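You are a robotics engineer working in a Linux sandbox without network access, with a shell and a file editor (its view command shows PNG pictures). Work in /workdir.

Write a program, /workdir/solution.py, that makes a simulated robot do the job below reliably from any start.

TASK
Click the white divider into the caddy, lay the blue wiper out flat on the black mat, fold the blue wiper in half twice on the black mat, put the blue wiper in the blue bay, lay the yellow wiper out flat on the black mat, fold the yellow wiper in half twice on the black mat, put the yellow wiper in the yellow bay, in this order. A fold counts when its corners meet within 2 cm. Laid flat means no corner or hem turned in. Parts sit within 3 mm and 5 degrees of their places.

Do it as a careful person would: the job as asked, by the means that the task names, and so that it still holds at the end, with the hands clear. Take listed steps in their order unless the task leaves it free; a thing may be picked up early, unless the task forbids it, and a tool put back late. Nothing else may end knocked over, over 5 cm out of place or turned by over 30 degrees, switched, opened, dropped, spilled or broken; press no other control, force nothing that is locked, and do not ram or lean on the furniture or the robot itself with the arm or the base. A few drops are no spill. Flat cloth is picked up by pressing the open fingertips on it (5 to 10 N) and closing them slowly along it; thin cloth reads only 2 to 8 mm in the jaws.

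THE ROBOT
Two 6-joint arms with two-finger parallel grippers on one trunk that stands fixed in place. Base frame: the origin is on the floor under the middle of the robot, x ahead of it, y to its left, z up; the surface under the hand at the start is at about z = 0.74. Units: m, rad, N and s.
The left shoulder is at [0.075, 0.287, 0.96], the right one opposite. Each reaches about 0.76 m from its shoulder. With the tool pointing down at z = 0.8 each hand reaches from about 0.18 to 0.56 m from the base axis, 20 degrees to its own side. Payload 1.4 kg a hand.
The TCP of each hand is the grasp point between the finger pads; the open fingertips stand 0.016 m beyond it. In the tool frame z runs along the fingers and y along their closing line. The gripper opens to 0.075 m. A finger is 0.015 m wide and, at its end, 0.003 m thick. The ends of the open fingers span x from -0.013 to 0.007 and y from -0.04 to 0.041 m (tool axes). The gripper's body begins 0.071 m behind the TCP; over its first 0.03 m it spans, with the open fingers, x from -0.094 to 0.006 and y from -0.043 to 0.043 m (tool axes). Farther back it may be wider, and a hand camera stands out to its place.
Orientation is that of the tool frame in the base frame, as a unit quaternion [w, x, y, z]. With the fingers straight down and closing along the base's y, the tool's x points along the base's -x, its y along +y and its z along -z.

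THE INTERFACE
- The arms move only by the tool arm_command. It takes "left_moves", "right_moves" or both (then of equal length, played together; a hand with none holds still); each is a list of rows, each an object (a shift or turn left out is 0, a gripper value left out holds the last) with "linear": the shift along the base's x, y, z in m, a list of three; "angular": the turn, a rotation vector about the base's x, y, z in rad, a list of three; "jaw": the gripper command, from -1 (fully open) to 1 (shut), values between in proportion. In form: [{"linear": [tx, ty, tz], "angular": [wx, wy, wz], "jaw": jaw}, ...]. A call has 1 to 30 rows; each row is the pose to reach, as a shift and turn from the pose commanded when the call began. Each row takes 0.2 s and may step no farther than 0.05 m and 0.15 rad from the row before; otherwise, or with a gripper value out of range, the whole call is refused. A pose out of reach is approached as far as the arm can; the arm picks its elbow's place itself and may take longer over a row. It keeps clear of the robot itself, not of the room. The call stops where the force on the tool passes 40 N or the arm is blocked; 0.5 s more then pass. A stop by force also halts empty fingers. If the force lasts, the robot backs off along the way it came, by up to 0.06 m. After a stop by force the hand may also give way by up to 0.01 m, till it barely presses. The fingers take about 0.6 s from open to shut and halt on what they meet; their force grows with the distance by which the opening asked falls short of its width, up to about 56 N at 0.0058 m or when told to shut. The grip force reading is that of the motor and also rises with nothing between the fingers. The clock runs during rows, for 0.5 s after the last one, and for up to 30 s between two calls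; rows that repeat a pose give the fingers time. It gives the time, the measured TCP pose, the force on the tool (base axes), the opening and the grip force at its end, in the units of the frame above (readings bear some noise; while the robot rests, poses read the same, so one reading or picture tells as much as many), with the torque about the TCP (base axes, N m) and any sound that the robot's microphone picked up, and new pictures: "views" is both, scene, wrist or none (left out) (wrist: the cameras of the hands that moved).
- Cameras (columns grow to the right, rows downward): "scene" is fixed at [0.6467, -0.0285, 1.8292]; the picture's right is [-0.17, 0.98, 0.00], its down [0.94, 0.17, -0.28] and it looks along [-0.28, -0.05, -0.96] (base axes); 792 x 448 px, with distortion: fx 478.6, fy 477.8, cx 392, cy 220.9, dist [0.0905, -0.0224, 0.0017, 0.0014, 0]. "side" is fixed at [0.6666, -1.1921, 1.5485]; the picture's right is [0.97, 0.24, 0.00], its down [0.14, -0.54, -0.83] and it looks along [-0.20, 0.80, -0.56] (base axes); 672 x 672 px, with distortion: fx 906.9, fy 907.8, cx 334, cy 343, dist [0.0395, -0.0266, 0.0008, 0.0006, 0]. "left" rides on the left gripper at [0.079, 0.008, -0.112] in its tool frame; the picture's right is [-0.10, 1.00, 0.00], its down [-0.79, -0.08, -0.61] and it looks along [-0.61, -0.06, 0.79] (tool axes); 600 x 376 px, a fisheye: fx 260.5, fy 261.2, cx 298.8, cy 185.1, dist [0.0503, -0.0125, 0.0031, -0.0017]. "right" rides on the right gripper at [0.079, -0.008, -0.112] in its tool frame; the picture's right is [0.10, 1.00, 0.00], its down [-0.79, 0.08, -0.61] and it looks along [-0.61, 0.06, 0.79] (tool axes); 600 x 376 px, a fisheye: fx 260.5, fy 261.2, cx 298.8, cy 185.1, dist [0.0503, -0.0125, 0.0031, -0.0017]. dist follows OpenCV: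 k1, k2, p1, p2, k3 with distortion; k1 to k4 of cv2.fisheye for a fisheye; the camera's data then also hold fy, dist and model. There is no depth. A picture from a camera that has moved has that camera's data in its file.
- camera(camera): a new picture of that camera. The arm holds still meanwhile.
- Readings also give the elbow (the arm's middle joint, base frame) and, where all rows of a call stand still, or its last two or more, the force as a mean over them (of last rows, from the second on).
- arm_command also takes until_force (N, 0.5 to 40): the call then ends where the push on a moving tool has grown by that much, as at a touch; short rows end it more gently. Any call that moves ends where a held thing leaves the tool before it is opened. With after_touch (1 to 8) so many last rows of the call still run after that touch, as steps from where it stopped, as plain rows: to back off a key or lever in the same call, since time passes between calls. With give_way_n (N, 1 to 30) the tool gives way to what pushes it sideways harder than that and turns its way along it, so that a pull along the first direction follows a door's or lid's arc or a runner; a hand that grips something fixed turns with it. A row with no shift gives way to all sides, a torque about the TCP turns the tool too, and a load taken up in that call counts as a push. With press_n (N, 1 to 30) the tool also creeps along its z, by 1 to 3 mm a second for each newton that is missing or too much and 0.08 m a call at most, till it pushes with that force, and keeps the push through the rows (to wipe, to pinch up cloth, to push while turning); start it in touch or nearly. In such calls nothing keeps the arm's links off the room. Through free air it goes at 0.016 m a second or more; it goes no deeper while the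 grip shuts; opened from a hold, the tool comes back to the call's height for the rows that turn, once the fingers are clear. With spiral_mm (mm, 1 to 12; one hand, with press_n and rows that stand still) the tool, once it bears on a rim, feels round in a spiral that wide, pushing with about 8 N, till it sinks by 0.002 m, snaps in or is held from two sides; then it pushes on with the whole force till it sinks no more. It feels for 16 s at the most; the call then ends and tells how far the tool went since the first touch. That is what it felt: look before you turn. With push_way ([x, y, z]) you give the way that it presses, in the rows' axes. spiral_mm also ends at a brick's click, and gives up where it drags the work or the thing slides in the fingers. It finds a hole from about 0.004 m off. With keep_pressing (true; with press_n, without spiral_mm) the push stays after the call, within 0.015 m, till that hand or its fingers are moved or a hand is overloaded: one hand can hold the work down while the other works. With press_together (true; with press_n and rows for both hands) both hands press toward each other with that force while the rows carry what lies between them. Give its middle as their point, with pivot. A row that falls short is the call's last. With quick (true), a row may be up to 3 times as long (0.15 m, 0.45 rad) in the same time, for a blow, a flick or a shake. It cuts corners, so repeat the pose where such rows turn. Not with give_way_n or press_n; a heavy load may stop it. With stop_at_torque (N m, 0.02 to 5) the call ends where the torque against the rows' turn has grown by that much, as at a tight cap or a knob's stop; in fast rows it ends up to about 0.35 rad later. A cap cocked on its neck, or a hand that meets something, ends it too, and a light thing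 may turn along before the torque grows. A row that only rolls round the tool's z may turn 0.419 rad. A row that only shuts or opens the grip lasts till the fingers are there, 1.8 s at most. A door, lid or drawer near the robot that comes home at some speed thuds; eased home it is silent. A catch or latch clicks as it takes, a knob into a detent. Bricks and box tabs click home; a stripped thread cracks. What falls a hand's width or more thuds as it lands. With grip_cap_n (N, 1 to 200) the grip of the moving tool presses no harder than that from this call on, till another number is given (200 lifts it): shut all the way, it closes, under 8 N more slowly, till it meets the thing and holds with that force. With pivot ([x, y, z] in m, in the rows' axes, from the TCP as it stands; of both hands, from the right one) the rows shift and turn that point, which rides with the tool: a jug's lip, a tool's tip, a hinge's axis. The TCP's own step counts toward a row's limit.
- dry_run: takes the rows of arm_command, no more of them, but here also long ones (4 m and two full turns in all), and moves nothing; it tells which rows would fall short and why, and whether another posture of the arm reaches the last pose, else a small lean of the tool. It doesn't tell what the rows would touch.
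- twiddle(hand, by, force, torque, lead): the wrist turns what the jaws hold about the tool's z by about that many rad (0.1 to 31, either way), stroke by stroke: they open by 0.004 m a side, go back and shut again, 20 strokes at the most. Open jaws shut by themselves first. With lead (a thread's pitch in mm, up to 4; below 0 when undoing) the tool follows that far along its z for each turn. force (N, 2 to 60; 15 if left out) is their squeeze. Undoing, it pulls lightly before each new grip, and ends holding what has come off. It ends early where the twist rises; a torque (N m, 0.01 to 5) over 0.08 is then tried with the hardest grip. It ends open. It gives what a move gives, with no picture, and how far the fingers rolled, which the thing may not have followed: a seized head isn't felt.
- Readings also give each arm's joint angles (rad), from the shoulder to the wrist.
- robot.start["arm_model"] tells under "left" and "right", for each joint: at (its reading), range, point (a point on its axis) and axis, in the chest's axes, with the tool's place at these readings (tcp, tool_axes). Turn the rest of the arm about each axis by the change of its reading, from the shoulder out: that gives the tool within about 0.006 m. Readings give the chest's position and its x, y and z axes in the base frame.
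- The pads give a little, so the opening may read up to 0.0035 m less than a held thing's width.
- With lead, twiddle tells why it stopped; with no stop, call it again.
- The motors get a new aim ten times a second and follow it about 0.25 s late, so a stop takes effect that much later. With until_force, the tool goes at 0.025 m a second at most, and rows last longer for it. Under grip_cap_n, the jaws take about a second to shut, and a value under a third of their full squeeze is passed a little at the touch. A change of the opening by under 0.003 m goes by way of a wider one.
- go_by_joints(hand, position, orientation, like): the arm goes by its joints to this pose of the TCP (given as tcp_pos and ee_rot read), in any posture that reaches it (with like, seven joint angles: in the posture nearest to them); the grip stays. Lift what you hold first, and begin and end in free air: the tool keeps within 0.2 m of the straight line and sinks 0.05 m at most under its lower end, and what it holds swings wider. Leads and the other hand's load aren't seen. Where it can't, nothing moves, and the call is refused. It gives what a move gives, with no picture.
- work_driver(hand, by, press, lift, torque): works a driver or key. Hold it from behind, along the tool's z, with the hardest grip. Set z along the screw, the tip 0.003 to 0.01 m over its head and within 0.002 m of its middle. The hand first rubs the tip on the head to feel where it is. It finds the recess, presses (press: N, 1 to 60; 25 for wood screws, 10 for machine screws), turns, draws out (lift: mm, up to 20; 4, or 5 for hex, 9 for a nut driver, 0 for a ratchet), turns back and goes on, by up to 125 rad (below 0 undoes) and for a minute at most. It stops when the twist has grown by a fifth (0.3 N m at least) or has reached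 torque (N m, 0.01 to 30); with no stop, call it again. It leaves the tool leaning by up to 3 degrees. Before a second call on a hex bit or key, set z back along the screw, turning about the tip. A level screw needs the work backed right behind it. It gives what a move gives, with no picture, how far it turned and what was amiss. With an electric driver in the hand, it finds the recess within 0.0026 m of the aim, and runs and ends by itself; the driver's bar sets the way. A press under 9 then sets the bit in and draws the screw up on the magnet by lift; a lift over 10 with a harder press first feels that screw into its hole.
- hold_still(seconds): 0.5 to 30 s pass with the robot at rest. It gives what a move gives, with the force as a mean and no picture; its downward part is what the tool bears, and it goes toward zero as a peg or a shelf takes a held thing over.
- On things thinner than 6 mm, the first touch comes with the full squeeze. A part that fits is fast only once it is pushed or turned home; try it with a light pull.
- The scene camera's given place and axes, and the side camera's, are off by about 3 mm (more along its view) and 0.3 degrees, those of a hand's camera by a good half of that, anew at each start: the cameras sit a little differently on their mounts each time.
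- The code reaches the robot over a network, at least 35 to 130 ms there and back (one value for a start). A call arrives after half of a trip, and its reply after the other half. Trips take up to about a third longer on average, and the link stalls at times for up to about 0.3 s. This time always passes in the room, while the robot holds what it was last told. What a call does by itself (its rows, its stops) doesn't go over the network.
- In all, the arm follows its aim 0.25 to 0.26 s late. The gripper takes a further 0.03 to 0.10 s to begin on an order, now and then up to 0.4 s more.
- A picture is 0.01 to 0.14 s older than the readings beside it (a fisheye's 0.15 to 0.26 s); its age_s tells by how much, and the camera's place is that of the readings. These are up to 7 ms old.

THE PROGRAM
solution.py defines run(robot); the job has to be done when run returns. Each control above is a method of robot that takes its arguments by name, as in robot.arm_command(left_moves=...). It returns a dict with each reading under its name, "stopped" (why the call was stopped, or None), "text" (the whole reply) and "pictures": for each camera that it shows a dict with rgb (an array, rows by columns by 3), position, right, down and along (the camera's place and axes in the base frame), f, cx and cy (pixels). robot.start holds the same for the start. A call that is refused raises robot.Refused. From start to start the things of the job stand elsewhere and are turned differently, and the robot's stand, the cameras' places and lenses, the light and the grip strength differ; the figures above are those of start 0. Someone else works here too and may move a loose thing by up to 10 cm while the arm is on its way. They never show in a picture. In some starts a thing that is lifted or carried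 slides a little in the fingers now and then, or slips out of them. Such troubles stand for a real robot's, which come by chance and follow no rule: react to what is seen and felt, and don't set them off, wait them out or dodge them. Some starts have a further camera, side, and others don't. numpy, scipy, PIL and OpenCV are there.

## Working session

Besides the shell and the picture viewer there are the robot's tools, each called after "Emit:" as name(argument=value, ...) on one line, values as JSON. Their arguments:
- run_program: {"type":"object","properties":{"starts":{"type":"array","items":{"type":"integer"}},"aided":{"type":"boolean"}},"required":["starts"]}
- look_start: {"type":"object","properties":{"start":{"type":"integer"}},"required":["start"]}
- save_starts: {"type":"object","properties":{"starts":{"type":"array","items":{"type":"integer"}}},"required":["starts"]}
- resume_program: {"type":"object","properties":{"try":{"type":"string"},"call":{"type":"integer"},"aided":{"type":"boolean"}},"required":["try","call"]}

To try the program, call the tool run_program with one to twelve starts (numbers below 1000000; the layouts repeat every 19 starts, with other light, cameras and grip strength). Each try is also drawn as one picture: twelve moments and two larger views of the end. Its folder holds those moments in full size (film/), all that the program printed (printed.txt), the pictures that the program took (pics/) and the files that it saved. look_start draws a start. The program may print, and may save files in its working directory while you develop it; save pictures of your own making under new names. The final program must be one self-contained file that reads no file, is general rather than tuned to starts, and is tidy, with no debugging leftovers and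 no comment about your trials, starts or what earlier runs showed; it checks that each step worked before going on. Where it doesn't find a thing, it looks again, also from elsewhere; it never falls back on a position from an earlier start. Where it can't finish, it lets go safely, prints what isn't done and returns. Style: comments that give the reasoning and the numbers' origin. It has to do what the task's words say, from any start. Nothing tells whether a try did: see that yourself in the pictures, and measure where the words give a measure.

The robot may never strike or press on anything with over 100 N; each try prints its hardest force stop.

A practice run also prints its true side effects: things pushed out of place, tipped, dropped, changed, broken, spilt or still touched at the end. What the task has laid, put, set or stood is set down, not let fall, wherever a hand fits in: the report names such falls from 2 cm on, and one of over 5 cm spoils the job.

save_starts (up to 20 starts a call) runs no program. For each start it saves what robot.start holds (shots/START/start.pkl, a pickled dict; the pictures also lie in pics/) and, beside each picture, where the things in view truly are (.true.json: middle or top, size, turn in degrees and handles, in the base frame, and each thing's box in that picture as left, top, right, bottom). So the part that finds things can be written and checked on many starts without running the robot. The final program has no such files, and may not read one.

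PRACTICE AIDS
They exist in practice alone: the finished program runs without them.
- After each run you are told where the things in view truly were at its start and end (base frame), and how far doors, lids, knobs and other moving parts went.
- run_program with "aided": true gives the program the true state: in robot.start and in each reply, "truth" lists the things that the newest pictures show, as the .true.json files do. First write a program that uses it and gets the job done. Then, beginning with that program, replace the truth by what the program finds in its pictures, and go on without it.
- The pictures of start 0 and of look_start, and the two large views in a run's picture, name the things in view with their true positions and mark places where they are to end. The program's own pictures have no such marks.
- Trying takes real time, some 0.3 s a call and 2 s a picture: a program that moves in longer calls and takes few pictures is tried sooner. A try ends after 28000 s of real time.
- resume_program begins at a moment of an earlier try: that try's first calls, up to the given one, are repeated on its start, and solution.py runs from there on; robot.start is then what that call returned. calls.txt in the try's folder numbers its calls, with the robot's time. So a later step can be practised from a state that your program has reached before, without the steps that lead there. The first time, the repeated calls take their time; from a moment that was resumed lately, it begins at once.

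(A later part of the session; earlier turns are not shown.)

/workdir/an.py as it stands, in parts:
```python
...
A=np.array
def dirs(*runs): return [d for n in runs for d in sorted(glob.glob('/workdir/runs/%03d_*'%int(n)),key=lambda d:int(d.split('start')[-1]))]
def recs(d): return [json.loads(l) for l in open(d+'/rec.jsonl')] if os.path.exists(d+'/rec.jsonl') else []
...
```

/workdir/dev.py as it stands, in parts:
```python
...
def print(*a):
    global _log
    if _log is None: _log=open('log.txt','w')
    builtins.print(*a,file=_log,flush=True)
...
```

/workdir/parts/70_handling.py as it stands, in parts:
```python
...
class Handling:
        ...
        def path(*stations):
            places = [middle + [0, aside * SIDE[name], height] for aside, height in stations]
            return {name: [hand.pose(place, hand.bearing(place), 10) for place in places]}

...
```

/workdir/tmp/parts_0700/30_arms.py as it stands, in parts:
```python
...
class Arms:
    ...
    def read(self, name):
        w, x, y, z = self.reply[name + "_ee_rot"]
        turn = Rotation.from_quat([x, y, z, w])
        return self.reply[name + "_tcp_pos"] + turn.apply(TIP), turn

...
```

```bash
cd /workdir; cat parts/40_bench.py; cat an.py; cat solution.py
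```

```text
# ----------------------------------------------------------------------------------------------
# The rigid things on the bench. Their sizes were measured on the parts themselves.
# ----------------------------------------------------------------------------------------------

MAT_SIZE, MAT_Z = (0.43, 0.40), TABLE_Z + 0.003
CADDY_SIZE, CADDY_FLOOR_Z, CADDY_RIM_Z = (0.374, 0.184), TABLE_Z + 0.004, TABLE_Z + 0.036
LABEL_SIZE, LABEL_Z = (0.15, 0.15), TABLE_Z + 0.007  # one on each bay's floor
BAYS = {"blue": -0.096, "yellow": 0.096}  # from the caddy's middle along its length
BENCH_LOW, BENCH_HIGH = (0.1, -0.85), (1.0, 0.8)  # a little more than the two arms can reach
PARKED = {name: (np.array([0.11, 0.57 * SIDE[name], 0.93]), tool(65 * SIDE[name]))
          for name in HANDS}  # beside the robot, where no arm hides the bench


def seek(view, score, angles):
    """Place, heading and value of the best match of a pattern of rectangles.

    score(mean) gives the pattern's value at each cell, where mean(image, size, ahead, aside)
    is the image's mean over a rectangle that lies so far from the cell in the pattern's axes.
    """
    def mean(image, size, ahead=0.0, aside=0.0):
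        cells = int(np.hypot(abs(ahead) + size[0] / 2, abs(aside) + size[1] / 2) / view.pitch) + 1
        x, y = np.mgrid[-cells:cells + 1, -cells:cells + 1] * view.pitch
        c, s, _ = toward(angle)
        inside = np.minimum(size[0] / 2 - np.abs(c * x + s * y - ahead),
                            size[1] / 2 - np.abs(c * y - s * x - aside))
        kernel = np.clip(inside / view.pitch + 0.5, 0, 1)
        return cv2.filter2D(image.astype(np.float32), -1, kernel / kernel.sum())

    best = (None, None, -np.inf)
    for angle in angles:
        value = score(mean)
        cell = np.unravel_index(value.argmax(), value.shape)
        if value[cell] > best[2]:
            best = (view.points[cell], float(angle), float(value[cell]))
    return best


def morph(mask, operation, cells):
    disc = cv2.getStructuringElement(cv2.MORPH_ELLIPSE, (2 * cells + 1,) * 2)
    return cv2.morphologyEx(mask.astype(np.uint8), operation, disc) > 0


def fit_level(cam, edges, middle, reaches=(6, 4, 3, 2)):
    """How far edges must be shifted and turned about middle to fit, and how many then do."""
    def cam_of(x):
        return displaced(cam, -np.array([0, 0, x[2], x[0], x[1], 0]), middle + at(x, 0))

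    x, _, fitted = fit_edges(cam_of, edge_layers(cam), edges, np.zeros(3),
                             np.diag([0.02, 0.02, 0.1]) ** 2, reaches)
    return at(x, 0), np.degrees(x[2]), fitted


class Bench:
    """Where the table top, the mat and the caddy are."""

    def __init__(self, cam):
        view = TopView(cam, BENCH_LOW, BENCH_HIGH, MAT_Z, 0.005)
        green = morph(greenish(view.rgb, 0.06) & view.seen, cv2.MORPH_OPEN, 2)
        if green.sum() * view.pitch ** 2 < 0.1:
            raise Trouble("the table top is not in view")
        dark = (view.rgb.max(-1) < 0.65 * np.median(view.rgb[green, 1])) & view.seen
        dark = np.where(coloured(view.rgb), 0.7, dark)  # a wiper may be lying on it
        rim = np.add(MAT_SIZE, 0.1)
        middle, angle, _ = seek(view, lambda mean: mean(dark, MAT_SIZE) + 2 * mean(green, rim)
                                - 2 * mean(green, MAT_SIZE), range(-90, 90, 3))
        shift, turn, fitted = fit_level(cam, self._mat_edges(middle, angle), middle)
        if len(fitted) < 80:  # of about 200 points round the mat
            raise Trouble("the mat is not in view")
        self.mat, self.mat_angle = middle + shift, angle + turn
        self.mat_outline = rectangle(self.mat, *MAT_SIZE, self.mat_angle)
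        self.table, table_edges = self._table(cam, view.points, green)
        self.fixed_edges = np.vstack([self._mat_edges(self.mat, self.mat_angle), *table_edges])
        self.caddy = self.caddy_angle = None
        self.empty_bays = list(BAYS)

    @staticmethod
    def _mat_edges(middle, angle):
        return edge_points(rectangle(middle, *MAT_SIZE, angle), False, GREEN_EDGE, 0.008)

    @staticmethod
    def _table(cam, points, green):
        """The outline of the table that the robot faces, and those of its sides that show."""
        spans = [values[counts > 0.25 * counts.max()][[0, -1]] for values, counts in
                 ((points[:, 0, 0], green.sum(1)), (points[0, :, 1], green.sum(0)))]
        outline = rectangle(at(np.mean(spans, 1), TABLE_Z), *np.ptp(spans, axis=1), 0)
        edges, sides = edge_points(outline, True, GREEN_EDGE, 0.015), []
        for quarter in range(4):
            side = edges[edges[:, 3:6] @ toward(90 * quarter) > 0.9]
            pivot = side[:, :3].mean(0)
            shift, turn, fitted = fit_level(cam, side, pivot)
            spin = Rotation.from_euler("z", turn, degrees=True)
            side[:, :3] = pivot + shift + spin.apply(side[:, :3] - pivot)
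            if len(fitted) >= 20:
                sides.append(side[fitted.min():fitted.max() + 1])
        return outline, sides

    def caddy_edges(self, middle, angle, eye):
        """The caddy's outline and its labels' borders, so far as the walls let eye see them."""
        middle = at(middle, LABEL_Z)
        walls = edge_points(rectangle(middle, *CADDY_SIZE, angle), False, GREEN_EDGE, 0.008)
        from_outside = ((eye - walls[:, :3]) * walls[:, 3:6]).sum(1) > 0
        walls[:, 2] = np.where(from_outside, TABLE_Z, CADDY_RIM_Z)
        bare = [middle + BAYS[colour] * toward(angle) for colour in self.empty_bays]
        labels = np.reshape([edge_points(rectangle(label, *LABEL_SIZE, angle), True, LABEL_EDGE, 0.005)
                             for label in bare], (-1, walls.shape[1]))
        at_rim = mix(labels[:, :3], eye, (CADDY_RIM_Z - LABEL_Z) / (eye[2] - LABEL_Z))
        in_sight = depth_inside(rectangle(middle, *CADDY_SIZE, angle), at_rim) > 0.007
        return np.vstack([walls, labels[in_sight]])

    def find_caddy(self, cam):
        """The caddy is a frame of dark walls round two labels; it heads to the yellow one."""
        view = TopView(cam, BENCH_LOW, BENCH_HIGH, mix(TABLE_Z, CADDY_RIM_Z, 0.5), 0.005)
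        light = np.log(view.rgb.max(-1) + 20)
        light[~view.seen] = np.median(light[view.seen])
        length, width = CADDY_SIZE

        def frame(mean):
            def wall(size, ahead, aside):
                inner, on, outer = (mean(light, size, ahead + d * np.sign(ahead),
                                         aside + d * np.sign(aside)) for d in (-0.04, -0.004, 0.02))
                return np.clip(np.minimum(inner, outer) - on, 0, 0.5)
            return sum(wall((0.008, 0.12), s * length / 2, 0) + wall((0.3, 0.008), 0, s * width / 2)
                       for s in (1, -1)) / 2

        middle, angle, value = seek(view, frame, range(-90, 90, 3))
        if value < 0.6:  # four plain walls give 1
            raise Trouble("the caddy is not in view")
        middle = at(middle, CADDY_FLOOR_Z)
        warmth = (view.rgb[..., 0] - view.rgb[..., 2]) * np.sign((view.points - middle)
                                                                 @ toward(angle))
        if warmth[depth_inside(rectangle(middle, *CADDY_SIZE, angle), view.points) > 0].sum() < 0:
            angle = wrap(angle + 180)
        shift, turn, _ = fit_level(cam, self.caddy_edges(middle, angle, cam["position"]), middle)
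        self.caddy, self.caddy_angle = middle + shift, angle + turn

    def caddy_outline(self):
        return rectangle(self.caddy, *CADDY_SIZE, self.caddy_angle)

    def bay(self, colour):
        return self.caddy + toward(self.caddy_angle) * BAYS[colour]

    def ground(self, point):
        if depth_inside(self.caddy_outline(), point) > 0:
            return LABEL_Z
        return MAT_Z if depth_inside(self.mat_outline, point) > 0 else TABLE_Z

    def caddy_landmarks(self, eye):
        return self.caddy_edges(self.caddy, self.caddy_angle, eye)

    def landmarks(self, eye):
        return np.vstack([self.fixed_edges, self.caddy_landmarks(eye)])


class Workplace:
    """The arms together with what they know of the bench."""

    def __init__(self, robot):
        self.arms = Arms(robot)
        self.bench = Bench(self.overview())
        self.arms.grey_patch = TopView.grid(self.bench.mat - 0.14, self.bench.mat + 0.14, MAT_Z,
                                            0.005)
        cam = self.overview()  # now without its colour cast
        self.bench = Bench(cam)
        self.bench.find_caddy(cam)
        self.arms.landmarks = self.bench.landmarks

    def park(self, names=HANDS, views=None):
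        away = {name: PARKED[name] for name in names
                if norm(self.arms.where(name)[0] - PARKED[name][0]) > 0.05}
        if away and not self.arms.travel(away, views=views):
            for name, pose in away.items():
                if not self.arms.travel({name: pose}):
                    self.arms.untangle(name, *pose)

    def overview(self):
        self.park(views="scene")
        return self.arms.picture("scene")

    def viewpoints(self, name):
        """Pictures in which to seek a thing: the scene camera's, then a hand's from high up."""
        yield self.overview()
        for yaw in (0, -45 * SIDE[name], 30 * SIDE[name]):
            tip = at(self.arms.hand[name].base + 0.3 * toward(yaw), TABLE_Z + 0.2)
            self.arms.travel({name: (tip, tool(yaw))}, gap=OPEN, views="wrist")
            yield self.arms.look(name)


import json,glob,sys,numpy as np,re,cv2,os
from numpy.linalg import norm
A=np.array
def dirs(*runs): return [d for n in runs for d in sorted(glob.glob('/workdir/runs/%03d_*'%int(n)),key=lambda d:int(d.split('start')[-1]))]
def recs(d): return [json.loads(l) for l in open(d+'/rec.jsonl')] if os.path.exists(d+'/rec.jsonl') else []
def spread(C): return max(norm(A(p)-q) for p in C for q in C)*1e3
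def frame(a): a=np.radians(a); return A([[np.cos(a),-np.sin(a),0],[np.sin(a),np.cos(a),0],[0,0,1]])*1e3
def I(x): return ' '.join('%3d'%v for v in np.round(np.ravel(x)))
def attempts(d):
    """one dict per fold attempt; corner order LF, UF, UN, LN"""
    out=[]
    for r in recs(d):
        if r['l']=='flat':
            C=A(r['C']); c=C-C.mean(0); nr,fr,fl,nl=np.argsort(np.arctan2(c[:,1],c[:,0])); out.append(dict(O=[nr,fr,fl,nl],o=[nr,fr,fl,nl],col=r['col'],s=d.split('start')[-1],d=d,all=[])); out[-1]['O']=[nl,fl,fr,nr]
        if out and out[-1]['col']==r['col']: out[-1][r['l']]=r; out[-1]['all'].append(r)
    return out
def sheet(items,h=200,W=1950):
    rows=[[]]; w=0
    for it in items:
        if it is None:
            if rows[-1]: rows.append([]); w=0
            continue
        f,l=it; im=cv2.imread(f) if isinstance(f,str) else f; im=cv2.resize(im,(im.shape[1]*h//im.shape[0],h),interpolation=cv2.INTER_AREA); cv2.putText(im,l,(2,12),0,0.42,(0,0,0),3); cv2.putText(im,l,(2,12),0,0.42,(255,255,255),1)
        if w+im.shape[1]>W: rows.append([]); w=0
        rows[-1].append(im); w+=im.shape[1]
    rows=[np.hstack(r) for r in rows if r]; W=max(r.shape[1] for r in rows); cv2.imwrite('/workdir/tmp/a.png',np.vstack([np.pad(r,((0,0),(0,W-r.shape[1]),(0,0))) for r in rows]))
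def table(*runs):
    rows=[]
    print('start shear | fold1 d far,near lat far,near | same turned | G before,ruck,taut xlooks eL eR | end UF UN LN (lat) spread top | stowed')
    for d in dirs(*runs):
        for a in attempts(d):
            C=A(a['flat']['C'])[a['o']]; v=C[2]+C[3]-C[0]-C[1]; v/=norm(v); V=re.search('VARIANT '+a['col']+' (.)',open(d+'/log.txt').read()); o='%s%4s%s@%-3d'%(V[1] if V else '',a['s'],a['col'][0],a.get('strip',a['flat'])['call'])+I(A([C[2]-C[3]+C[1]-C[0]])@v*500)
            for s in [a[l] for l in('fold1','strip') if l in a]:
                B=frame(s['angle']+90*(s['sides'][1]>s['sides'][0])); g=lambda r:A(r['C'])[a['O']]@B; S=g(s); o+='|'+I(A([S[1]-S[0],S[2]-S[3]]).T[:2])
            G=lambda S:(S[0]-S[1]+S[2]-S[3])[0]; L=lambda l:[r for r in a['all'] if r['l']==l]
            if 'ruck' in a and 'taut_r' in a: t=[r for r in L('tips_r') if r['gap'][1]>0.02]; o+='|'+I([G(g(r)) for r in (t[-1],a['ruck'],a['taut_r'])])+' x%d '%len(t)+I([2*((A(a['ruck'][k])@B)[0]-g(a['ruck'])[:,0].mean()) for k in('ltip','tip')])
            if 'fold2' in a: S=g(a['fold2']); S=S-S[0]; o+='|'+I(S[1:,0])+' ('+I(S[1:,1])+') =%2.0f %2.0f'%(spread(S/1e3),a['fold2']['top']*1e3-743)
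            if 'stow' in a: o+='|'+I([spread(r['C']) for r in L('stow')][1:])
            rows.append(o)
    print('\n'.join(sorted(rows)))
def cone(*runs):
    rows=[]
    print('start shear | fold1 top-bottom x,y(along swing): lying, held | end P1 P2 P3 rel P4: x (y) (z) = spread flat top | stowed')
    for d in dirs(*runs):
        for a in attempts(d):
            C=A(a['flat']['C'])[a['o']]; v=C[2]+C[3]-C[0]-C[1]; v/=norm(v); V=re.search('VARIANT '+a['col']+' (.)',open(d+'/log.txt').read()); o='%s%4s%s@%-3d'%(V[1] if V else '',a['s'],a['col'][0],a['flat']['call'])+I(A([C[2]-C[3]+C[1]-C[0]])@v*500)
            if 'fold1' in a:
                h=a['fold1']['hand']; O=a['o'] if h=='right' else a['o'][::-1]; g=lambda r:A(r['C'])[O]*[1e3,1e3 if h=='right' else -1e3,1e3]; S=g(a['fold1']); o+=' %s|'%h[0]+I((S[2]-S[3])[:2])+','+I((S[1]-S[0])[:2])
            if 'fold2' in a: S=g(a['fold2']); S=S-S[3]; o+='|'+I(S[:3,0])+' ('+I(S[:3,1])+') ('+I(S[:3,2])+') =%2.0f %2.0f %2.0f @%d'%(spread(S/1e3),spread(S[:,:2]/1e3),a['fold2']['top']*1e3-743,a['fold2']['call'])
            if 'stow' in a: o+='|'+I([spread(r['C']) for r in a['all'] if r['l']=='stow'][1:])
            rows.append(o)
    print('\n'.join(sorted(rows)))
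def stows(*runs):
    print('change of P1,P2,P3 rel P4 in y: by line-up | scoop (P4 abs) | wall | in | released ; gap, pin travel')
    rows=[]
    for d in dirs(*runs):
        T=open(d+'/log.txt').read()
        for a in attempts(d):
            if 'fold2' not in a: continue
            R=a['all'][a['all'].index(a['fold2']):]; k=[i for i,r in enumerate(R) if r['l']=='scoop_r']
            if not k: continue
            V=re.search('VARIANT '+a['col']+' (.)',T); g=lambda r:A(r['C'])[a['o']][:,1]*1e3; f=lambda r:(g(r)-g(r)[3])[:3]; k=k[0]; S=[R[0]]+R[k-1:k+4]
            y=[float(re.search(r'^#%d .*\| r \[[^,]*, ([^,]*)'%(R[k]['call']-j),T,re.M)[1]) for j in range(1,4) if re.search(r'^#%d '%(R[k]['call']-j),T,re.M)]
            rows.append('%s%4s%s '%(V[1] if V else '',a['s'],a['col'][0])+' |'.join(I(f(q)-f(p)) for p,q in zip(S,S[1:]))+' ; P4 %d gap %.1f hand %d'%(g(R[k])[3]-g(R[k-1])[3],R[k]['gap'][1]*1e3,(y[0]-y[-1])*1e3)+' end '+I(f(S[-1]))+' =%d'%spread(S[-1]['C']))
    print('\n'.join(sorted(rows)))
def close(run,start,call=2,key='fold2',hand='left'):
    """the corner stack in the first wrist picture after key"""
    import dev
    it=[]
    for d in dirs(run):
        for a in attempts(d):
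            if key in a and (start=='all' or a['s']+a['col'][0] in start.split(',')):
                f=[f for f in sorted(glob.glob(d+'/pics/*_%s.png'%hand)) if int(f.split('/')[-1][:3])>=a[key]['call']][:1]
                if f:
                    c={k:A(v) if isinstance(v,list) else v for k,v in json.load(open(f[0][:-3]+'json')).items()}; x,y=dev.project(c,A(a[key]['C']).mean(0)); im=cv2.getRectSubPix(cv2.imread(f[0]),(170,110),(x+45,y+20)); it.append((cv2.resize(im,None,fx=3,fy=3,interpolation=cv2.INTER_CUBIC),a['s']+a['col'][0]))
    sheet(it,300)
def notes(*runs):
    for d in dirs(*runs):
        t=open(d+'/log.txt').read() if os.path.exists(d+'/log.txt') else open(d+'/printed.txt').read(); R=recs(d)
        ev=[re.sub(r' the |; (trying again|starting over)\.| wiper( flat| away)?|Not done.*',' ',l).strip() for l in t.split('\n') if re.match(r'(Laying|Folding|Unfolding|Putting|Divider|Giving|\w*Error)',l)]
        print(d.split('start')[-1],'done',t.count('Done:'),'sees',[sum(r['l']=='see' and r['col']==c for r in R) for c in('blue','yellow')],re.sub(' +',' ','; '.join('%s%s'%(e,' x%d'%ev.count(e) if ev.count(e)>1 else '') for e in dict.fromkeys(ev)))[:260])
def show(run,start,pat='.',h=160,col=''):
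    it=[]
    for s in str(start).split(','):
        for d in [d for d in dirs(run) if s=='all' or d.endswith('start'+s.rstrip('by'))]:
            it+=[(d+'/'+r['im'],'%s %s#%d'%(d.split('start')[-1],r['l'],r['call'])) for r in recs(d) if 'im' in r and re.match(pat,r['l']) and (s[-1] not in 'by' or r['col'][0]==s[-1])]+[None]*(s!='all')
    sheet(it,int(h))
def runs(rs,pat='.',h=200):
    it=[]
    for d in dirs(*rs.split(',')): it+=[(d+'/'+r['im'],'%s %s#%d'%(d.split('/')[-1].replace('start',''),r['l'],r['call'])) for r in recs(d) if 'im' in r and re.match(pat,r['l'])]+[None]
    sheet(it,int(h))
def folds(*runs):
    print('start flat sides shear | fold1 U-L far(al,lat) near | free Ufar-Lfar z | end rel Lfar: Ufar; Lnear; Unear = spread top | sides | stowed')
    for d in dirs(*runs):
        for a in attempts(d):
            C=A(a['flat']['C'])[a['o']]; o='%4s%s@%-3d'%(a['s'],a['col'][0],a['flat']['call'])+I(norm(np.roll(C,-1,0)-C,axis=1)*1e3-285)+' s'+I((norm(C[0]-C[2])-norm(C[1]-C[3]))*707)
            nr,fr,fl,nl=a['o']; z='held_r1' in a; O=[fr,nr,fl,nl] if z else [nl,fl,nr,fr]; o+=' Z' if z else ' M'
            s=a.get('strip') or a.get('fold1')
            if s:
                B=frame(s['angle']+(-90 if z else 90)*(s['sides'][1]>s['sides'][0])); S=A(s['C'])[O]@B; o+='|'+I((S[1]-S[0])[:2])+','+I((S[3]-S[2])[:2])
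                g=lambda l:A(a[l]['C'])[O]*1e3
                if 'free_r2' in a: S=g('free_r2'); o+=' |'+I(S[1]-S[0])
                if 'fold2' in a: S=g('fold2'); S=S-[*S[0,:2],743]; o+=' |'+';'.join(I(x) for x in S[1:])+' =%3.0f %2.0f |'%(spread(S/1e3),a['fold2']['top']*1e3-743)+I(A(a['fold2']['sides'])*1e3-140)
                if 'stow' in a: o+=' |'+I([spread(r['C']) for r in a['all'] if r['l']=='stow'][1:])
            print(o)
def flats(*runs):
    for d in dirs(*runs):
        o=d.split('start')[-1]+': '
        for l in open(d+'/log.txt'):
            if l.startswith('TEST quad'):
                v=[float(x) for x in re.findall(r'-?[\d.]+',l)]; o+='(%d)'%(v[0]*100) if v[0]<0.85 else '(k%d b%d w%d s%d)'%(285-min(v[1:5]),max(v[5:9]),v[9],v[11])
            elif l.startswith('TEST smooth'): o+=''.join(re.findall(r'\d',l.split(']')[0]))
            elif l.startswith(('TEST hang','TEST tow l','TEST tow r','TEST swivel','TEST fetch')): o+=l[5].upper()+''.join(x[0].lower() for x in re.findall('Nip|Scoop',l))
            elif l.startswith('Laying'): o+='!'
            elif re.match(r'REC \d+ flat',l): o+=' // '
        print(o)
def tips(run,n=24):
    """the worst corners of the accepted flat states"""
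    it=[]
    for d in dirs(run):
        for a in attempts(d):
            r=a['flat']; Q=A(r['Q']); C=A(r['C']); im=cv2.imread(d+'/'+r['im']); m=Q.mean(0)
            for i,q in enumerate(Q):
                c=C[norm(C-q,axis=1).argmin()]; off=(C-C.mean(0))[norm(C-q,axis=1).argmin()]; inn=(norm((q-m)[:2])-norm(off[:2]))*1e3; y,x=((q+(m-q)*0.06-m)[:2]/0.38*300+150)
                it.append((inn+c[2]*1e3-744,cv2.resize(cv2.getRectSubPix(im,(44,44),(x,y)),(160,160),interpolation=cv2.INTER_CUBIC),'%s%s.%d in%d z%d b%d'%(a['s'],a['col'][0],i,inn,c[2]*1e3-743,r['blunt'][i]*1e3)))
    it.sort(key=lambda x:-x[0]); sheet([x[1:] for x in it[:int(n)]],160)
def stages(run,start,pat='.'):
    for d in dirs(run):
        for a in attempts(d):
            if a['s']+a['col'][0] in start.split(',') or start=='all':
                for r in a['all']:
                    if re.match(pat,r['l']): print('%s %-9s'%(a['s']+a['col'][0],r['l']),' |'.join(I(c) for c in A(r['C'])[a['o']]*1e3-[0,0,743]),' '.join(k+' '+I(A(r[k])*1e3-[0,0,743]) for k in('corner','tip') if k in r))
def gees(*runs):
    print('per right look: gap z: m far,near e')
    for d in dirs(*runs):
        for a in attempts(d):
            if 'taut_r' not in a: continue
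            s=a['strip']; B=frame(s['angle']); S0=A(s['C'])[a['O']]@B; V=re.search('VARIANT '+a['col']+' (.)',open(d+'/log.txt').read()); o=(V[1] if V else '')+' '+a['s']+a['col'][0]
            for r in a['all']:
                if r['l'] in('tips_r','taut_r'): S=A(r['C'])[a['O']]@B; t=A(r['tip'])@B; D=S-S0; o+=' |%d z%d: %d,%d e%d'%(r['gap'][1]*1e3,t[2]-743,(D[0]-D[1])[0],(D[2]-D[3])[0],2*(t[0]-S[:,0].mean()))
            print(o)
def mirror(*runs):
    print('near minus far half (mean of plies), along,lat: mirror at taut | hung (+apart) | down | end || m far near: hung, down, end')
    for d in dirs(*runs):
        for a in attempts(d):
            if 'taut_r' not in a or 'fold2' not in a: continue
            B=frame(a['strip']['angle']); g=lambda l:A(a[l]['C'])[a['O']]@B; R=A(a['taut_r']['tip'])@B; Lt=A(a['taut_l']['tip'])@B; v=(Lt-R)[:2]; sp=norm(v); v/=sp; u=A([v[1],-v[0]]); V=re.search('VARIANT '+a['col']+' (.)',open(d+'/log.txt').read())
            T=(g('taut_r')-R)[:,:2]; f,n=T[:2].mean(0),T[2:].mean(0); D=lambda S:S[2:].mean(0)-S[:2].mean(0); H=g('hung2'); m=lambda x:I([x[0]-x[1],x[3]-x[2]])
            print((V[1] if V else ''),a['s']+a['col'][0],I([-(n@u)-f@u,(n-f)@v]),'|',I([-D(H)[2],D(H)[1],D(H)[0]]),'|',I(D(g('down'))[:2]),'|',I(D(g('fold2'))[:2]),'||',m(-H[:,2]),',',m(g('down')[:,0]),',',m(g('fold2')[:,0]),'| line %d span %d inset'%(np.degrees(np.arctan2(-v[0],v[1])),sp),I([f@v,n@v]),'len',I([f@u]))
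if __name__=='__main__':
    os.system('date +%T'); [globals()[f](*sys.argv[2:]) for f in sys.argv[1].split('+')]
import sys; sys.path[:0]=['/workdir','/workdir/tmp']
from pl import *
@guard
def run(robot):
    Fold.swing=Fold.check=lambda *a:None
    bed(robot,Fold,**[dict(pforce=7,pinch=0.05),dict(pforce=12)][runno()%2]).run()
```

```bash
cd /workdir; python3 an.py cone+notes+flats 273; cat tmp/pl.py; cat tmp/feat.py
```

```text
07:36:19
start shear | fold1 top-bottom x,y(along swing): lying, held | end P1 P2 P3 rel P4: x (y) (z) = spread flat top | stowed
0 184b@69  -3 r| -3  -6,  2   4| -2  -2  -5 (  2   4  -3) ( 18  16   1) =18  8 19 @86| 19
0 185y@150 14 r| -5   2,  5  11| -3 -11  -2 ( 16  26   4) (  3   3   0) =28 28 19 @167
0 185y@257 -5 r| -7  -7, 22  -7|-13   3  -7 ( -6  12  -6) ( 11  16   1) =25 24 22 @273| 24
0 186b@47  11 r|  0   5, 10  11|  3  -5   0 ( -4  11   5) ( 11  11   2) =17 17 20 @64| 15
0 187y@187-12 r| 22 -22, 11 -25| 20  22  33 (-15  17 -10) (  6   3   8) =35 34 26 @203
0 187y@268 28 r|-16  20,  2  22| 10   7 -20 (  7  -6  19) ( 14  13   8) =37 37 22 @285| 37  38  39  39
0 188b@54  14 r|  3   6,  2   7|  5   1   3 (  4  10   7) (  5   4   2) =11 10 18 @70| 12   9
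0 189y@299 21 r|  2   2, -6  15|  7  -3   1 (  3  -6   3) ( 20  13   2) =21 13 21 @316| 21  19  21  21
0 190b@80  14 r|  0   4,  3   4|  3   2  -1 ( -4   1   6) (  7   5  -2) =14 11 20 @97| 19  19
0 192b@161  7 r|  9  10, -1   4| 13  12   4 (  7   4  11) ( 11   9  -5) =19 15 21 @178| 21  18
0 192b@48  -3 r| 22 -15,  0 -10| 37  33  18 (-29  -9  -7) (  0   2   0) =47 47 21 @65
0 194b@68  11 r|  1   4, -1   7|  4   0   0 (  2   5   5) (  7   6   4) = 8  5 19 @84|  8
0 196b@96   3 r|  1  -3,  3   3|  7   0  -2 ( -5  11   1) (  7  10   1) =18 17 24 @114| 12
1 184y@156  0 r|  1   3, 11  -1| -1   4   1 (  0  13   3) ( 14   3   2) =18 14 17 @172| 17
1 185b@59   9 r| -2   3, -1   7|  0  -6  -2 (  4  13   5) (  9   9   1) =17 14 21 @76| 16
1 186y@125 -4 r|  3  -2,  8   0| 10   8   3 ( -4  10   0) (  4   4   2) =14 14 21 @142| 10
1 187b@62   8 r| -3   2,  0   6|  2   3  -3 ( -7   3   4) (  9   8   1) =14 12 17 @79| 10
1 188y@191 16 r|  3   1,  1   7| 13  10   2 (  2  -1   1) (  4   3   1) =14 13 18 @207| 16  13
1 189b@182  0 r| -3 -16,  3   4|  9  12 -12 (-22  -8  -9) ( 39  27  11) =46 25 44 @199| 26
1 189b@62   9 r|  0  -9,-16  -2|  6 -10  -1 ( -2  17  -4) (  4   7   3) =25 25 21 @79
1 191b@58   7 r| -1 -10,-30 -10| 14 -34   0 (  0  38  -9) (  0   4   2) =61 61 21 @75
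1 192y@251  3 r|  3   1,  1   4|  7   4   1 (  1   0   3) ( 12   9   2) =14  7 19 @268| 12  10
1 193b@196 -5 r|  0 -19,-11 -20
1 193b@290 28 r|  3  15, 17  29
1 193b@78   0 r| -2   4, 15  -6
1 194y@147  9 r|  7   3,  0   7|  8   6   1 (  5   2   8) (  8   3   1) =12  9 19 @163| 12  13
1 196y@204 -1 r|  1   2, 12   5| -4  -1   0 ( -3  14   5) ( 16   0   0) =24 17 22 @222| 24  28  22
184 done 2 sees [8, 7] 
185 done 2 sees [6, 21] Folding yellow : its corners do not meet
186 done 2 sees [5, 6] 
187 done 1 sees [7, 23] Folding yellow : its corners do not meet; Putting yellow : a hand could not get there x4; Giving up: it is not inside its bay
188 done 2 sees [5, 12] Laying blue : it is not in fingers; Putting blue : a hand was blocked; Laying yellow : it is not in fingers; Putting yellow : a hand was blocked
189 done 1 sees [21, 11] Folding blue : its corners do not meet; Putting yellow : a hand could not get there x4; Giving up: it is not inside its bay
190 done 1 sees [8, 14] Putting blue : a hand was blocked; Laying yellow : it has been moved; Giving up: it does not lie flat
191 done 0 sees [21, 0] Folding blue : its corners do not meet; Giving up: it does not lie flat
192 done 2 sees [18, 6] Folding blue : its corners do not meet; Laying blue : it is not in fingers; Putting blue : a hand was blocked; Putting yellow : a hand was blocked
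193 done 0 sees [36, 0] Folding blue : a hand could not go on x3; Laying blue : a hand was blocked; Giving up: its corners do not meet
194 done 2 sees [6, 6] Divider: it has slid in fingers; Putting yellow : a hand was blocked
196 done 2 sees [11, 10] Laying blue : it is not in fingers x2; Laying yellow : it is not in fingers; Putting yellow : a hand was blocked x2
184: (29)H(k6 b30 w4 s-11)30(k10 b24 w4 s-15)21(k9 b30 w4 s-10)30(k2 b24 w4 s-8)20(k3 b28 w4 s7)30(k1 b26 w4 s5)20(k1 b26 w4 s6) // (31)T(65)H(k10 b26 w4 s5)21(k8 b26 w2 s1)30(k4 b22 w3 s0)20(k9 b21 w5 s21)31(k5 b24 w5 s8) // 
185: (29)T(40)H(k9 b26 w6 s-12)30(k3 b18 w4 s-6)20(k2 b18 w4 s7)20(k5 b20 w4 s10) // (35)T(80)H(k11 b29 w7 s0)30(k7 b24 w5 s1)20(k9 b22 w5 s9)21(k12 b24 w7 s7)30(k9 b22 w6 s9)20(k11 b20 w7 s16) // (51)H(65)H(k34 b40 w19 s-9)30(k11 b44 w5 s1)21(k8 b42 w4 s1)21(k9 b38 w3 s4)309(k6 b44 w3 s2)21(k8 b38 w3 s4)309(k6 b40 w4 s1)21(k11 b40 w3 s5)20(k9 b33 w5 s22)31(k9 b34 w3 s13) // 
186: (28)T(39)H(k10 b24 w5 s-10)30(k2 b19 w3 s-8)20(k4 b19 w3 s9) // (31)T(47)H(k11 b18 w5 s4)21(k4 b17 w3 s1)20(k7 b18 w5 s21)31(k3 b18 w5 s5) // 
187: (30)T(42)H(k25 b18 w17 s-9)30(k4 b18 w4 s-10)20(k2 b17 w4 s5)21(k6 b18 w8 s6)20(k7 b17 w6 s12) // (35)T(60)H(k10 b46 w3 s9)21(k5 b48 w2 s5)30(k1 b48 w2 s2)30(k1 b46 w2 s1)219(k1 b48 w2 s2)30(k0 b46 w2 s2)219(k0 b48 w2 s2)30(k2 b48 w2 s1)219(k1 b48 w2 s2)30(k2 b48 w3 s2)20(k6 b46 w6 s23)31(k4 b48 w3 s11) // (32)H(78)H(k14 b39 w8 s6)30(k4 b26 w6 s1)21(k5 b26 w5 s2)21(k7 b28 w6 s4)30(k4 b26 w5 s2)20(k8 b26 w5 s14) // 
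188: (27)H!(27)H(k4 b18 w5 s-5)30(k1 b17 w3 s-3)20(k3 b18 w6 s15) // (30)T(61)H!(61)H(79)H(81)S(79)H(k8 b22 w6 s-3)30(k4 b19 w3 s3)20(k7 b25 w7 s12)30(k3 b18 w4 s5)21(k2 b20 w5 s7)20(k9 b24 w7 s14) // 
189: (28)T(42)H(k7 b18 w4 s-12)30(k2 b18 w3 s-8)20(k3 b17 w4 s9)21(k2 b17 w4 s8)20(k6 b17 w3 s10) // (35)H(50)H(k101 b59 w62 s-40)T(k115 b130 w65 s-48)H(k20 b35 w11 s0)30(k20 b32 w8 s-5)21(k9 b34 w5 s0)30(k13 b21 w6 s-1)21(k6 b28 w6 s2)30(k6 b24 w5 s1)21(k9 b34 w6 s5)20(k11 b28 w7 s22)31(k11 b28 w8 s14) // (31)H(35)H(73)H(k11 b30 w4 s3)30(k4 b30 w3 s4)21(k5 b28 w3 s4)30(k2 b28 w3 s4)219(k2 b30 w3 s2)30(k1 b30 w2 s2)21(k1 b28 w2 s2)20(k7 b30 w4 s13) // 
190: (31)T(31)H(47)H(56)H(k20 b17 w11 s-3)21(k11 b17 w6 s0)30(k4 b17 w6 s0)20(k7 b17 w9 s18) // (31)T(57)S!(57)S(54)H(79)H(k5 b34 w4 s2)21(k3 b30 w3 s1)30(k2 b42 w3 s3)21(k4 b30 w3 s3)309(k2 b36 w4 s2)21(k3 b36 w4 s2)309(k0 b34 w3 s1)21(k0 b34 w3 s1)20(k7 b36 w8 s26)31
191: (30)T(41)H(k8 b17 w5 s-9)30(k2 b16 w3 s-6)20(k6 b16 w3 s9)20(k5 b15 w3 s9) // (46)H(60)H(k37 b22 w18 s-16)30(k39 b24 w19 s-15)H(k24 b43 w18 s-15)21(k19 b40 w14 s-9)30(k17 b46 w11 s-8)30(k19 b46 w13 s-5)219(k13 b48 w12 s-9)30(k18 b46 w13 s-9)219(k7 b68 w17 s-7)H(k50 b34 w36 s-29)S(82)H(k40 b46 w25 s22)21
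192: (30)H(k14 b20 w12 s-13)30(k2 b20 w6 s-10)20(k2 b17 w5 s-4)20(k1 b20 w5 s-1) // (37)H(51)H(71)S(73)H!(73)H(k22 b18 w15 s-2)30(k20 b17 w14 s-11)21(k19 b17 w12 s-4)21(k16 b17 w12 s-3)30(k8 b17 w6 s1)20(k15 b17 w7 s13)21(k13 b17 w9 s10) // (31)T(59)H(k35 b18 w10 s2)21(k3 b17 w5 s5)20(k5 b18 w5 s22)31(k0 b18 w3 s1) // 
193: (29)H(k9 b40 w5 s-15)30(k0 b38 w3 s-10)21(k3 b38 w4 s-8)21(k4 b36 w4 s-11)309(k2 b38 w4 s-5)21(k1 b38 w3 s-6)309(k2 b39 w3 s-4)21(k2 b38 w3 s-6)20(k5 b35 w8 s18) // (52)H(69)H(65)H(k16 b30 w9 s2)30(k7 b34 w4 s3)21(k5 b34 w4 s2)21(k6 b34 w4 s5)30(k1 b35 w3 s4)21(k4 b34 w3 s4)30(k2 b35 w4 s4)21(k4 b34 w3 s4)20(k19 b34 w7 s19)30(k5 b32 w3 s14) // (31)H(66)H(k16 b34 w7 s11)30(k8 b32 w6 s4)21(k6 b32 w5 s3)30(k4 b34 w4 s2)219(k5 b34 w4 s1)30(k8 b30 w5 s0)20(k4 b32 w4 s2)20!(k4 b32 w4 s2) // 
194: (29)T(45)H(k8 b22 w5 s-4)30(k-1 b20 w4 s-5)20(k-2 b18 w4 s6)20(k0 b20 w5 s12) // (30)T(52)H(k8 b18 w4 s9)21(k1 b18 w3 s4)20(k4 b19 w6 s21)31(k1 b18 w3 s7) // 
196: (31)T!(31)T!(29)T(38)H(k15 b53 w36 s-2)H(k19 b17 w15 s-10)30(k6 b22 w6 s-7)20(k10 b22 w10 s10)21(k19 b16 w18 s5)30(k5 b20 w8 s7)20(k10 b20 w8 s7) // (32)T!(32)T(66)H(k11 b28 w5 s-2)21(k4 b28 w4 s0)30(k3 b26 w2 s-2)21(k2 b26 w2 s-1)30(k2 b26 w3 s-2)20(k7 b26 w4 s22)31(k4 b24 w3 s9) // 
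import sys; sys.path.insert(0,'/workdir')
from dev import *
def asym(l,pic=True):
    def f(s,*a):
        C=own(s.colour)
        if l=='pinching': c=C-C.mean(0); s.o=np.argsort(np.arctan2(c[:,1],c[:,0]))
        C=C[s.o]+s.bench.mat-TRUTH['black mat']['top']; o=l
        for h,(n,f) in (('left',(3,2)),('right',(0,1))):
            t=s.arms.where(h)[0]; o+=' | %s near %.0f far %.0f gap %.1f'%(h[0],norm(C[n]-t)*1e3,norm(C[f]-t)*1e3,s.arms.gap(h)*1e3)
            if pic: c=s.arms.look(h); rec(s,l+h[0],c['rgb'][40:340]*1.3); keep(s,c,l+h[0]); o+=' roll %.1f F %.1f'%(tool_angles(c['hand'][1])[2],s.arms.push(h))
        builtins.print(o)
    return f
HOOK.update(pinching=asym('pinching'),pinched=asym('pinched'),hung1=asym('hung',False),fold1=asym('fold1',False))
import sys; sys.path.insert(0,'/workdir')
from dev import *
import an
rows=[]
for d in an.dirs(*sys.argv[1:]):
    for a in an.attempts(d):
        if 'fold2' not in a: continue
        r=a['fold2']; cam,T,b=pickle.load(open(glob.glob(d+'/k%03d_*fold2.pkl'%r['i'])[0],'rb')); B=Bench.__new__(Bench); B.__dict__=b
        o=Outline.find(cam,B,a['col']); q=Quad(o); ang=heading(q.corners[1]-q.corners[0]); u,v=toward(q.angle),toward(q.angle+90); p=o.points-q.middle; X,Y=p@u*1e3,p@v*1e3
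        C=A(r['C'])[a['o']]; S=(C-C[3])*1e3
        rows.append((spread(C),'%s %4s%s =%2d/%2d | sides %s | xl %3d yf %3d wav %2d blunt %s sh %3d share %d| %s (%s)'%(d.split('/')[-1][:3],a['s'],a['col'][0],spread(C),spread(C[:,:2]),an.I(q.sides*1e3-140),np.ptp(X[Y>20])-140,np.ptp(Y[X>20])-140,q.waviness*1e3,an.I(q.bluntness[2:]*1e3),q.shear*1e3,o.share*1e3,an.I(S[:3,0]),an.I(S[:3,1]))))
builtins.print('\n'.join(r[1] for r in sorted(rows)))
```

```bash
cd /workdir; ls runs | cut -c1-3 | uniq -c | awk '$1>5' | tail -12 | tr '\n' ' '; cat > tmp/ears.py <<'E'
import sys; sys.path.insert(0,'/workdir')
from an import *
# for each wiper: the first spread look, for each own corner its bluntness, height and how it was gripped before
for d in dirs(*sys.argv[1:]):
    R=recs(d); L=open(d+'/log.txt').read().split('\n'); byi={r['i']:r for r in R}
    hist={}; last=None; done=set(); pend=None
    for l in L:
        m=re.match(r'REC (\d+) (see|flat)',l)
        if m:
            last=byi[int(m[1])]; col=last['col']; h=hist.setdefault(col,['']*4)
            if 'C' not in last: continue
            C=A(last['C']); Q=A(last['Q'])
            if last['share']>0.85 and last['wav']<0.025 and (col,m[2]) not in done:
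                done.add((col,m[2])); b=[last['blunt'][norm(Q-c,axis=1).argmin()]*1e3 for c in C]
                if m[2]=='see': first=(b,C[:,2]*1e3-743,last['call'],[norm(Q-c,axis=1).argmin() for c in C],list(h))
                else:
                    for k in range(4): print(d.split('/')[-1],col[0],'@%d'%first[2],'own',k,'q',first[3][k],'b %d z %d'%(first[0][k],first[1][k]),'-> b %d z %d'%(b[k],C[k,2]*1e3-743),first[4][k] or '-')
        if l.startswith('TEST hang'): pend=dict(zip('lr',['H%d'%abs(int(x)) for x in re.findall(r'\((-?\d+),',l)]))
        if l.startswith('TEST tow '): pend={l[9]:'T'}
        if pend and re.match(r'#\d+ \S*scoop t',l):
            for hn,p,g in re.findall(r'\| ([lr]) (\[.*?\]) .*? gap ([\d.]+)',l):
                D=norm((A(last['C'])-json.loads(p))[:,:2],axis=1)
                if D.min()<0.06 and hn in pend: hist[last['col']][D.argmin()]+=pend[hn]+('!' if float(g)<0.5 else '')
            pend=None
E
python3 tmp/ears.py 273 265 264 263 262 261 260 259 258 257 256 255 > tmp/ears.txt; wc -l tmp/ears.txt; python3 - <<'E'
import collections,numpy as np
G=collections.defaultdict(list)
for l in open('/workdir/tmp/ears.txt'):
    t=l.split(); G[(int(t[4])%2,t[-1] if len(t[-1])<5 else 'many')].append((int(t[8]),int(t[13]),int(t[15])))
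for k in sorted(G):
    v=np.array(G[k]); print(k,len(v),'first',sorted(v[:,0].tolist())[::-1][:14],'final',sorted(v[:,1].tolist())[::-1][:10],'z',sorted(v[:,2].tolist())[::-1][:6])
E
```

```text
      8 064      10 067      12 068      12 164      12 217      12 223      12 231      12 240      12 242      12 264      12 265      12 273 272 tmp/ears.txt
(0, '-') 57 first [17, 17, 17, 17, 17, 16, 16, 15, 15, 15, 15, 15, 15, 15] final [18, 17, 17, 17, 17, 17, 17, 17, 17, 17] z [8, 7, 7, 6, 6, 4]
(0, 'H0') 3 first [15, 14, 13] final [15, 13, 12] z [9, 7, 3]
(0, 'H45') 1 first [22] final [19] z [1]
(0, 'H90') 23 first [21, 20, 17, 17, 17, 17, 16, 15, 15, 15, 15, 15, 15, 14] final [19, 17, 17, 17, 17, 17, 17, 17, 17, 15] z [11, 7, 7, 7, 6, 5]
(0, 'T') 2 first [17, 15] final [16, 15] z [9, 6]
(0, 'T!T') 3 first [17, 17, 17] final [17, 15, 15] z [5, 2, 1]
(0, 'TH0') 8 first [15, 15, 15, 15, 14, 14, 13, 12] final [16, 16, 15, 15, 15, 15, 14, 14] z [12, 11, 10, 6, 6, 5]
(0, 'TH90') 20 first [26, 26, 24, 22, 21, 21, 21, 21, 18, 17, 17, 17, 15, 15] final [21, 21, 21, 19, 19, 19, 19, 19, 19, 17] z [10, 6, 6, 6, 4, 1]
(0, 'many') 19 first [26, 24, 19, 18, 17, 17, 17, 17, 17, 17, 15, 15, 14, 14] final [19, 19, 17, 17, 17, 17, 17, 17, 17, 15] z [8, 6, 3, 2, 2, 1]
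(1, '-') 57 first [66, 48, 48, 48, 48, 48, 46, 40, 37, 34, 33, 33, 28, 19] final [47, 34, 31, 24, 21, 18, 18, 18, 18, 18] z [20, 16, 7, 7, 7, 6]
(1, 'H0') 3 first [21, 18, 16] final [21, 19, 15] z [13, 9, 5]
(1, 'H45') 4 first [30, 30, 22, 17] final [30, 22, 17, 15] z [15, 9, 1, 1]
(1, 'H90') 50 first [29, 28, 26, 24, 24, 23, 21, 21, 21, 21, 20, 19, 19, 19] final [29, 25, 23, 23, 21, 21, 20, 19, 19, 19] z [11, 11, 9, 9, 7, 7]
(1, 'T') 2 first [28, 17] final [19, 18] z [8, 1]
(1, 'TH90') 7 first [42, 29, 29, 26, 26, 17, 15] final [44, 28, 23, 21, 17, 16, 14] z [10, 9, 1, 1, 1, 1]
(1, 'many') 13 first [40, 34, 26, 25, 23, 21, 21, 19, 17, 17, 17, 15, 14] final [32, 27, 26, 25, 23, 21, 19, 19, 17, 17] z [18, 11, 11, 11, 10, 4]
```

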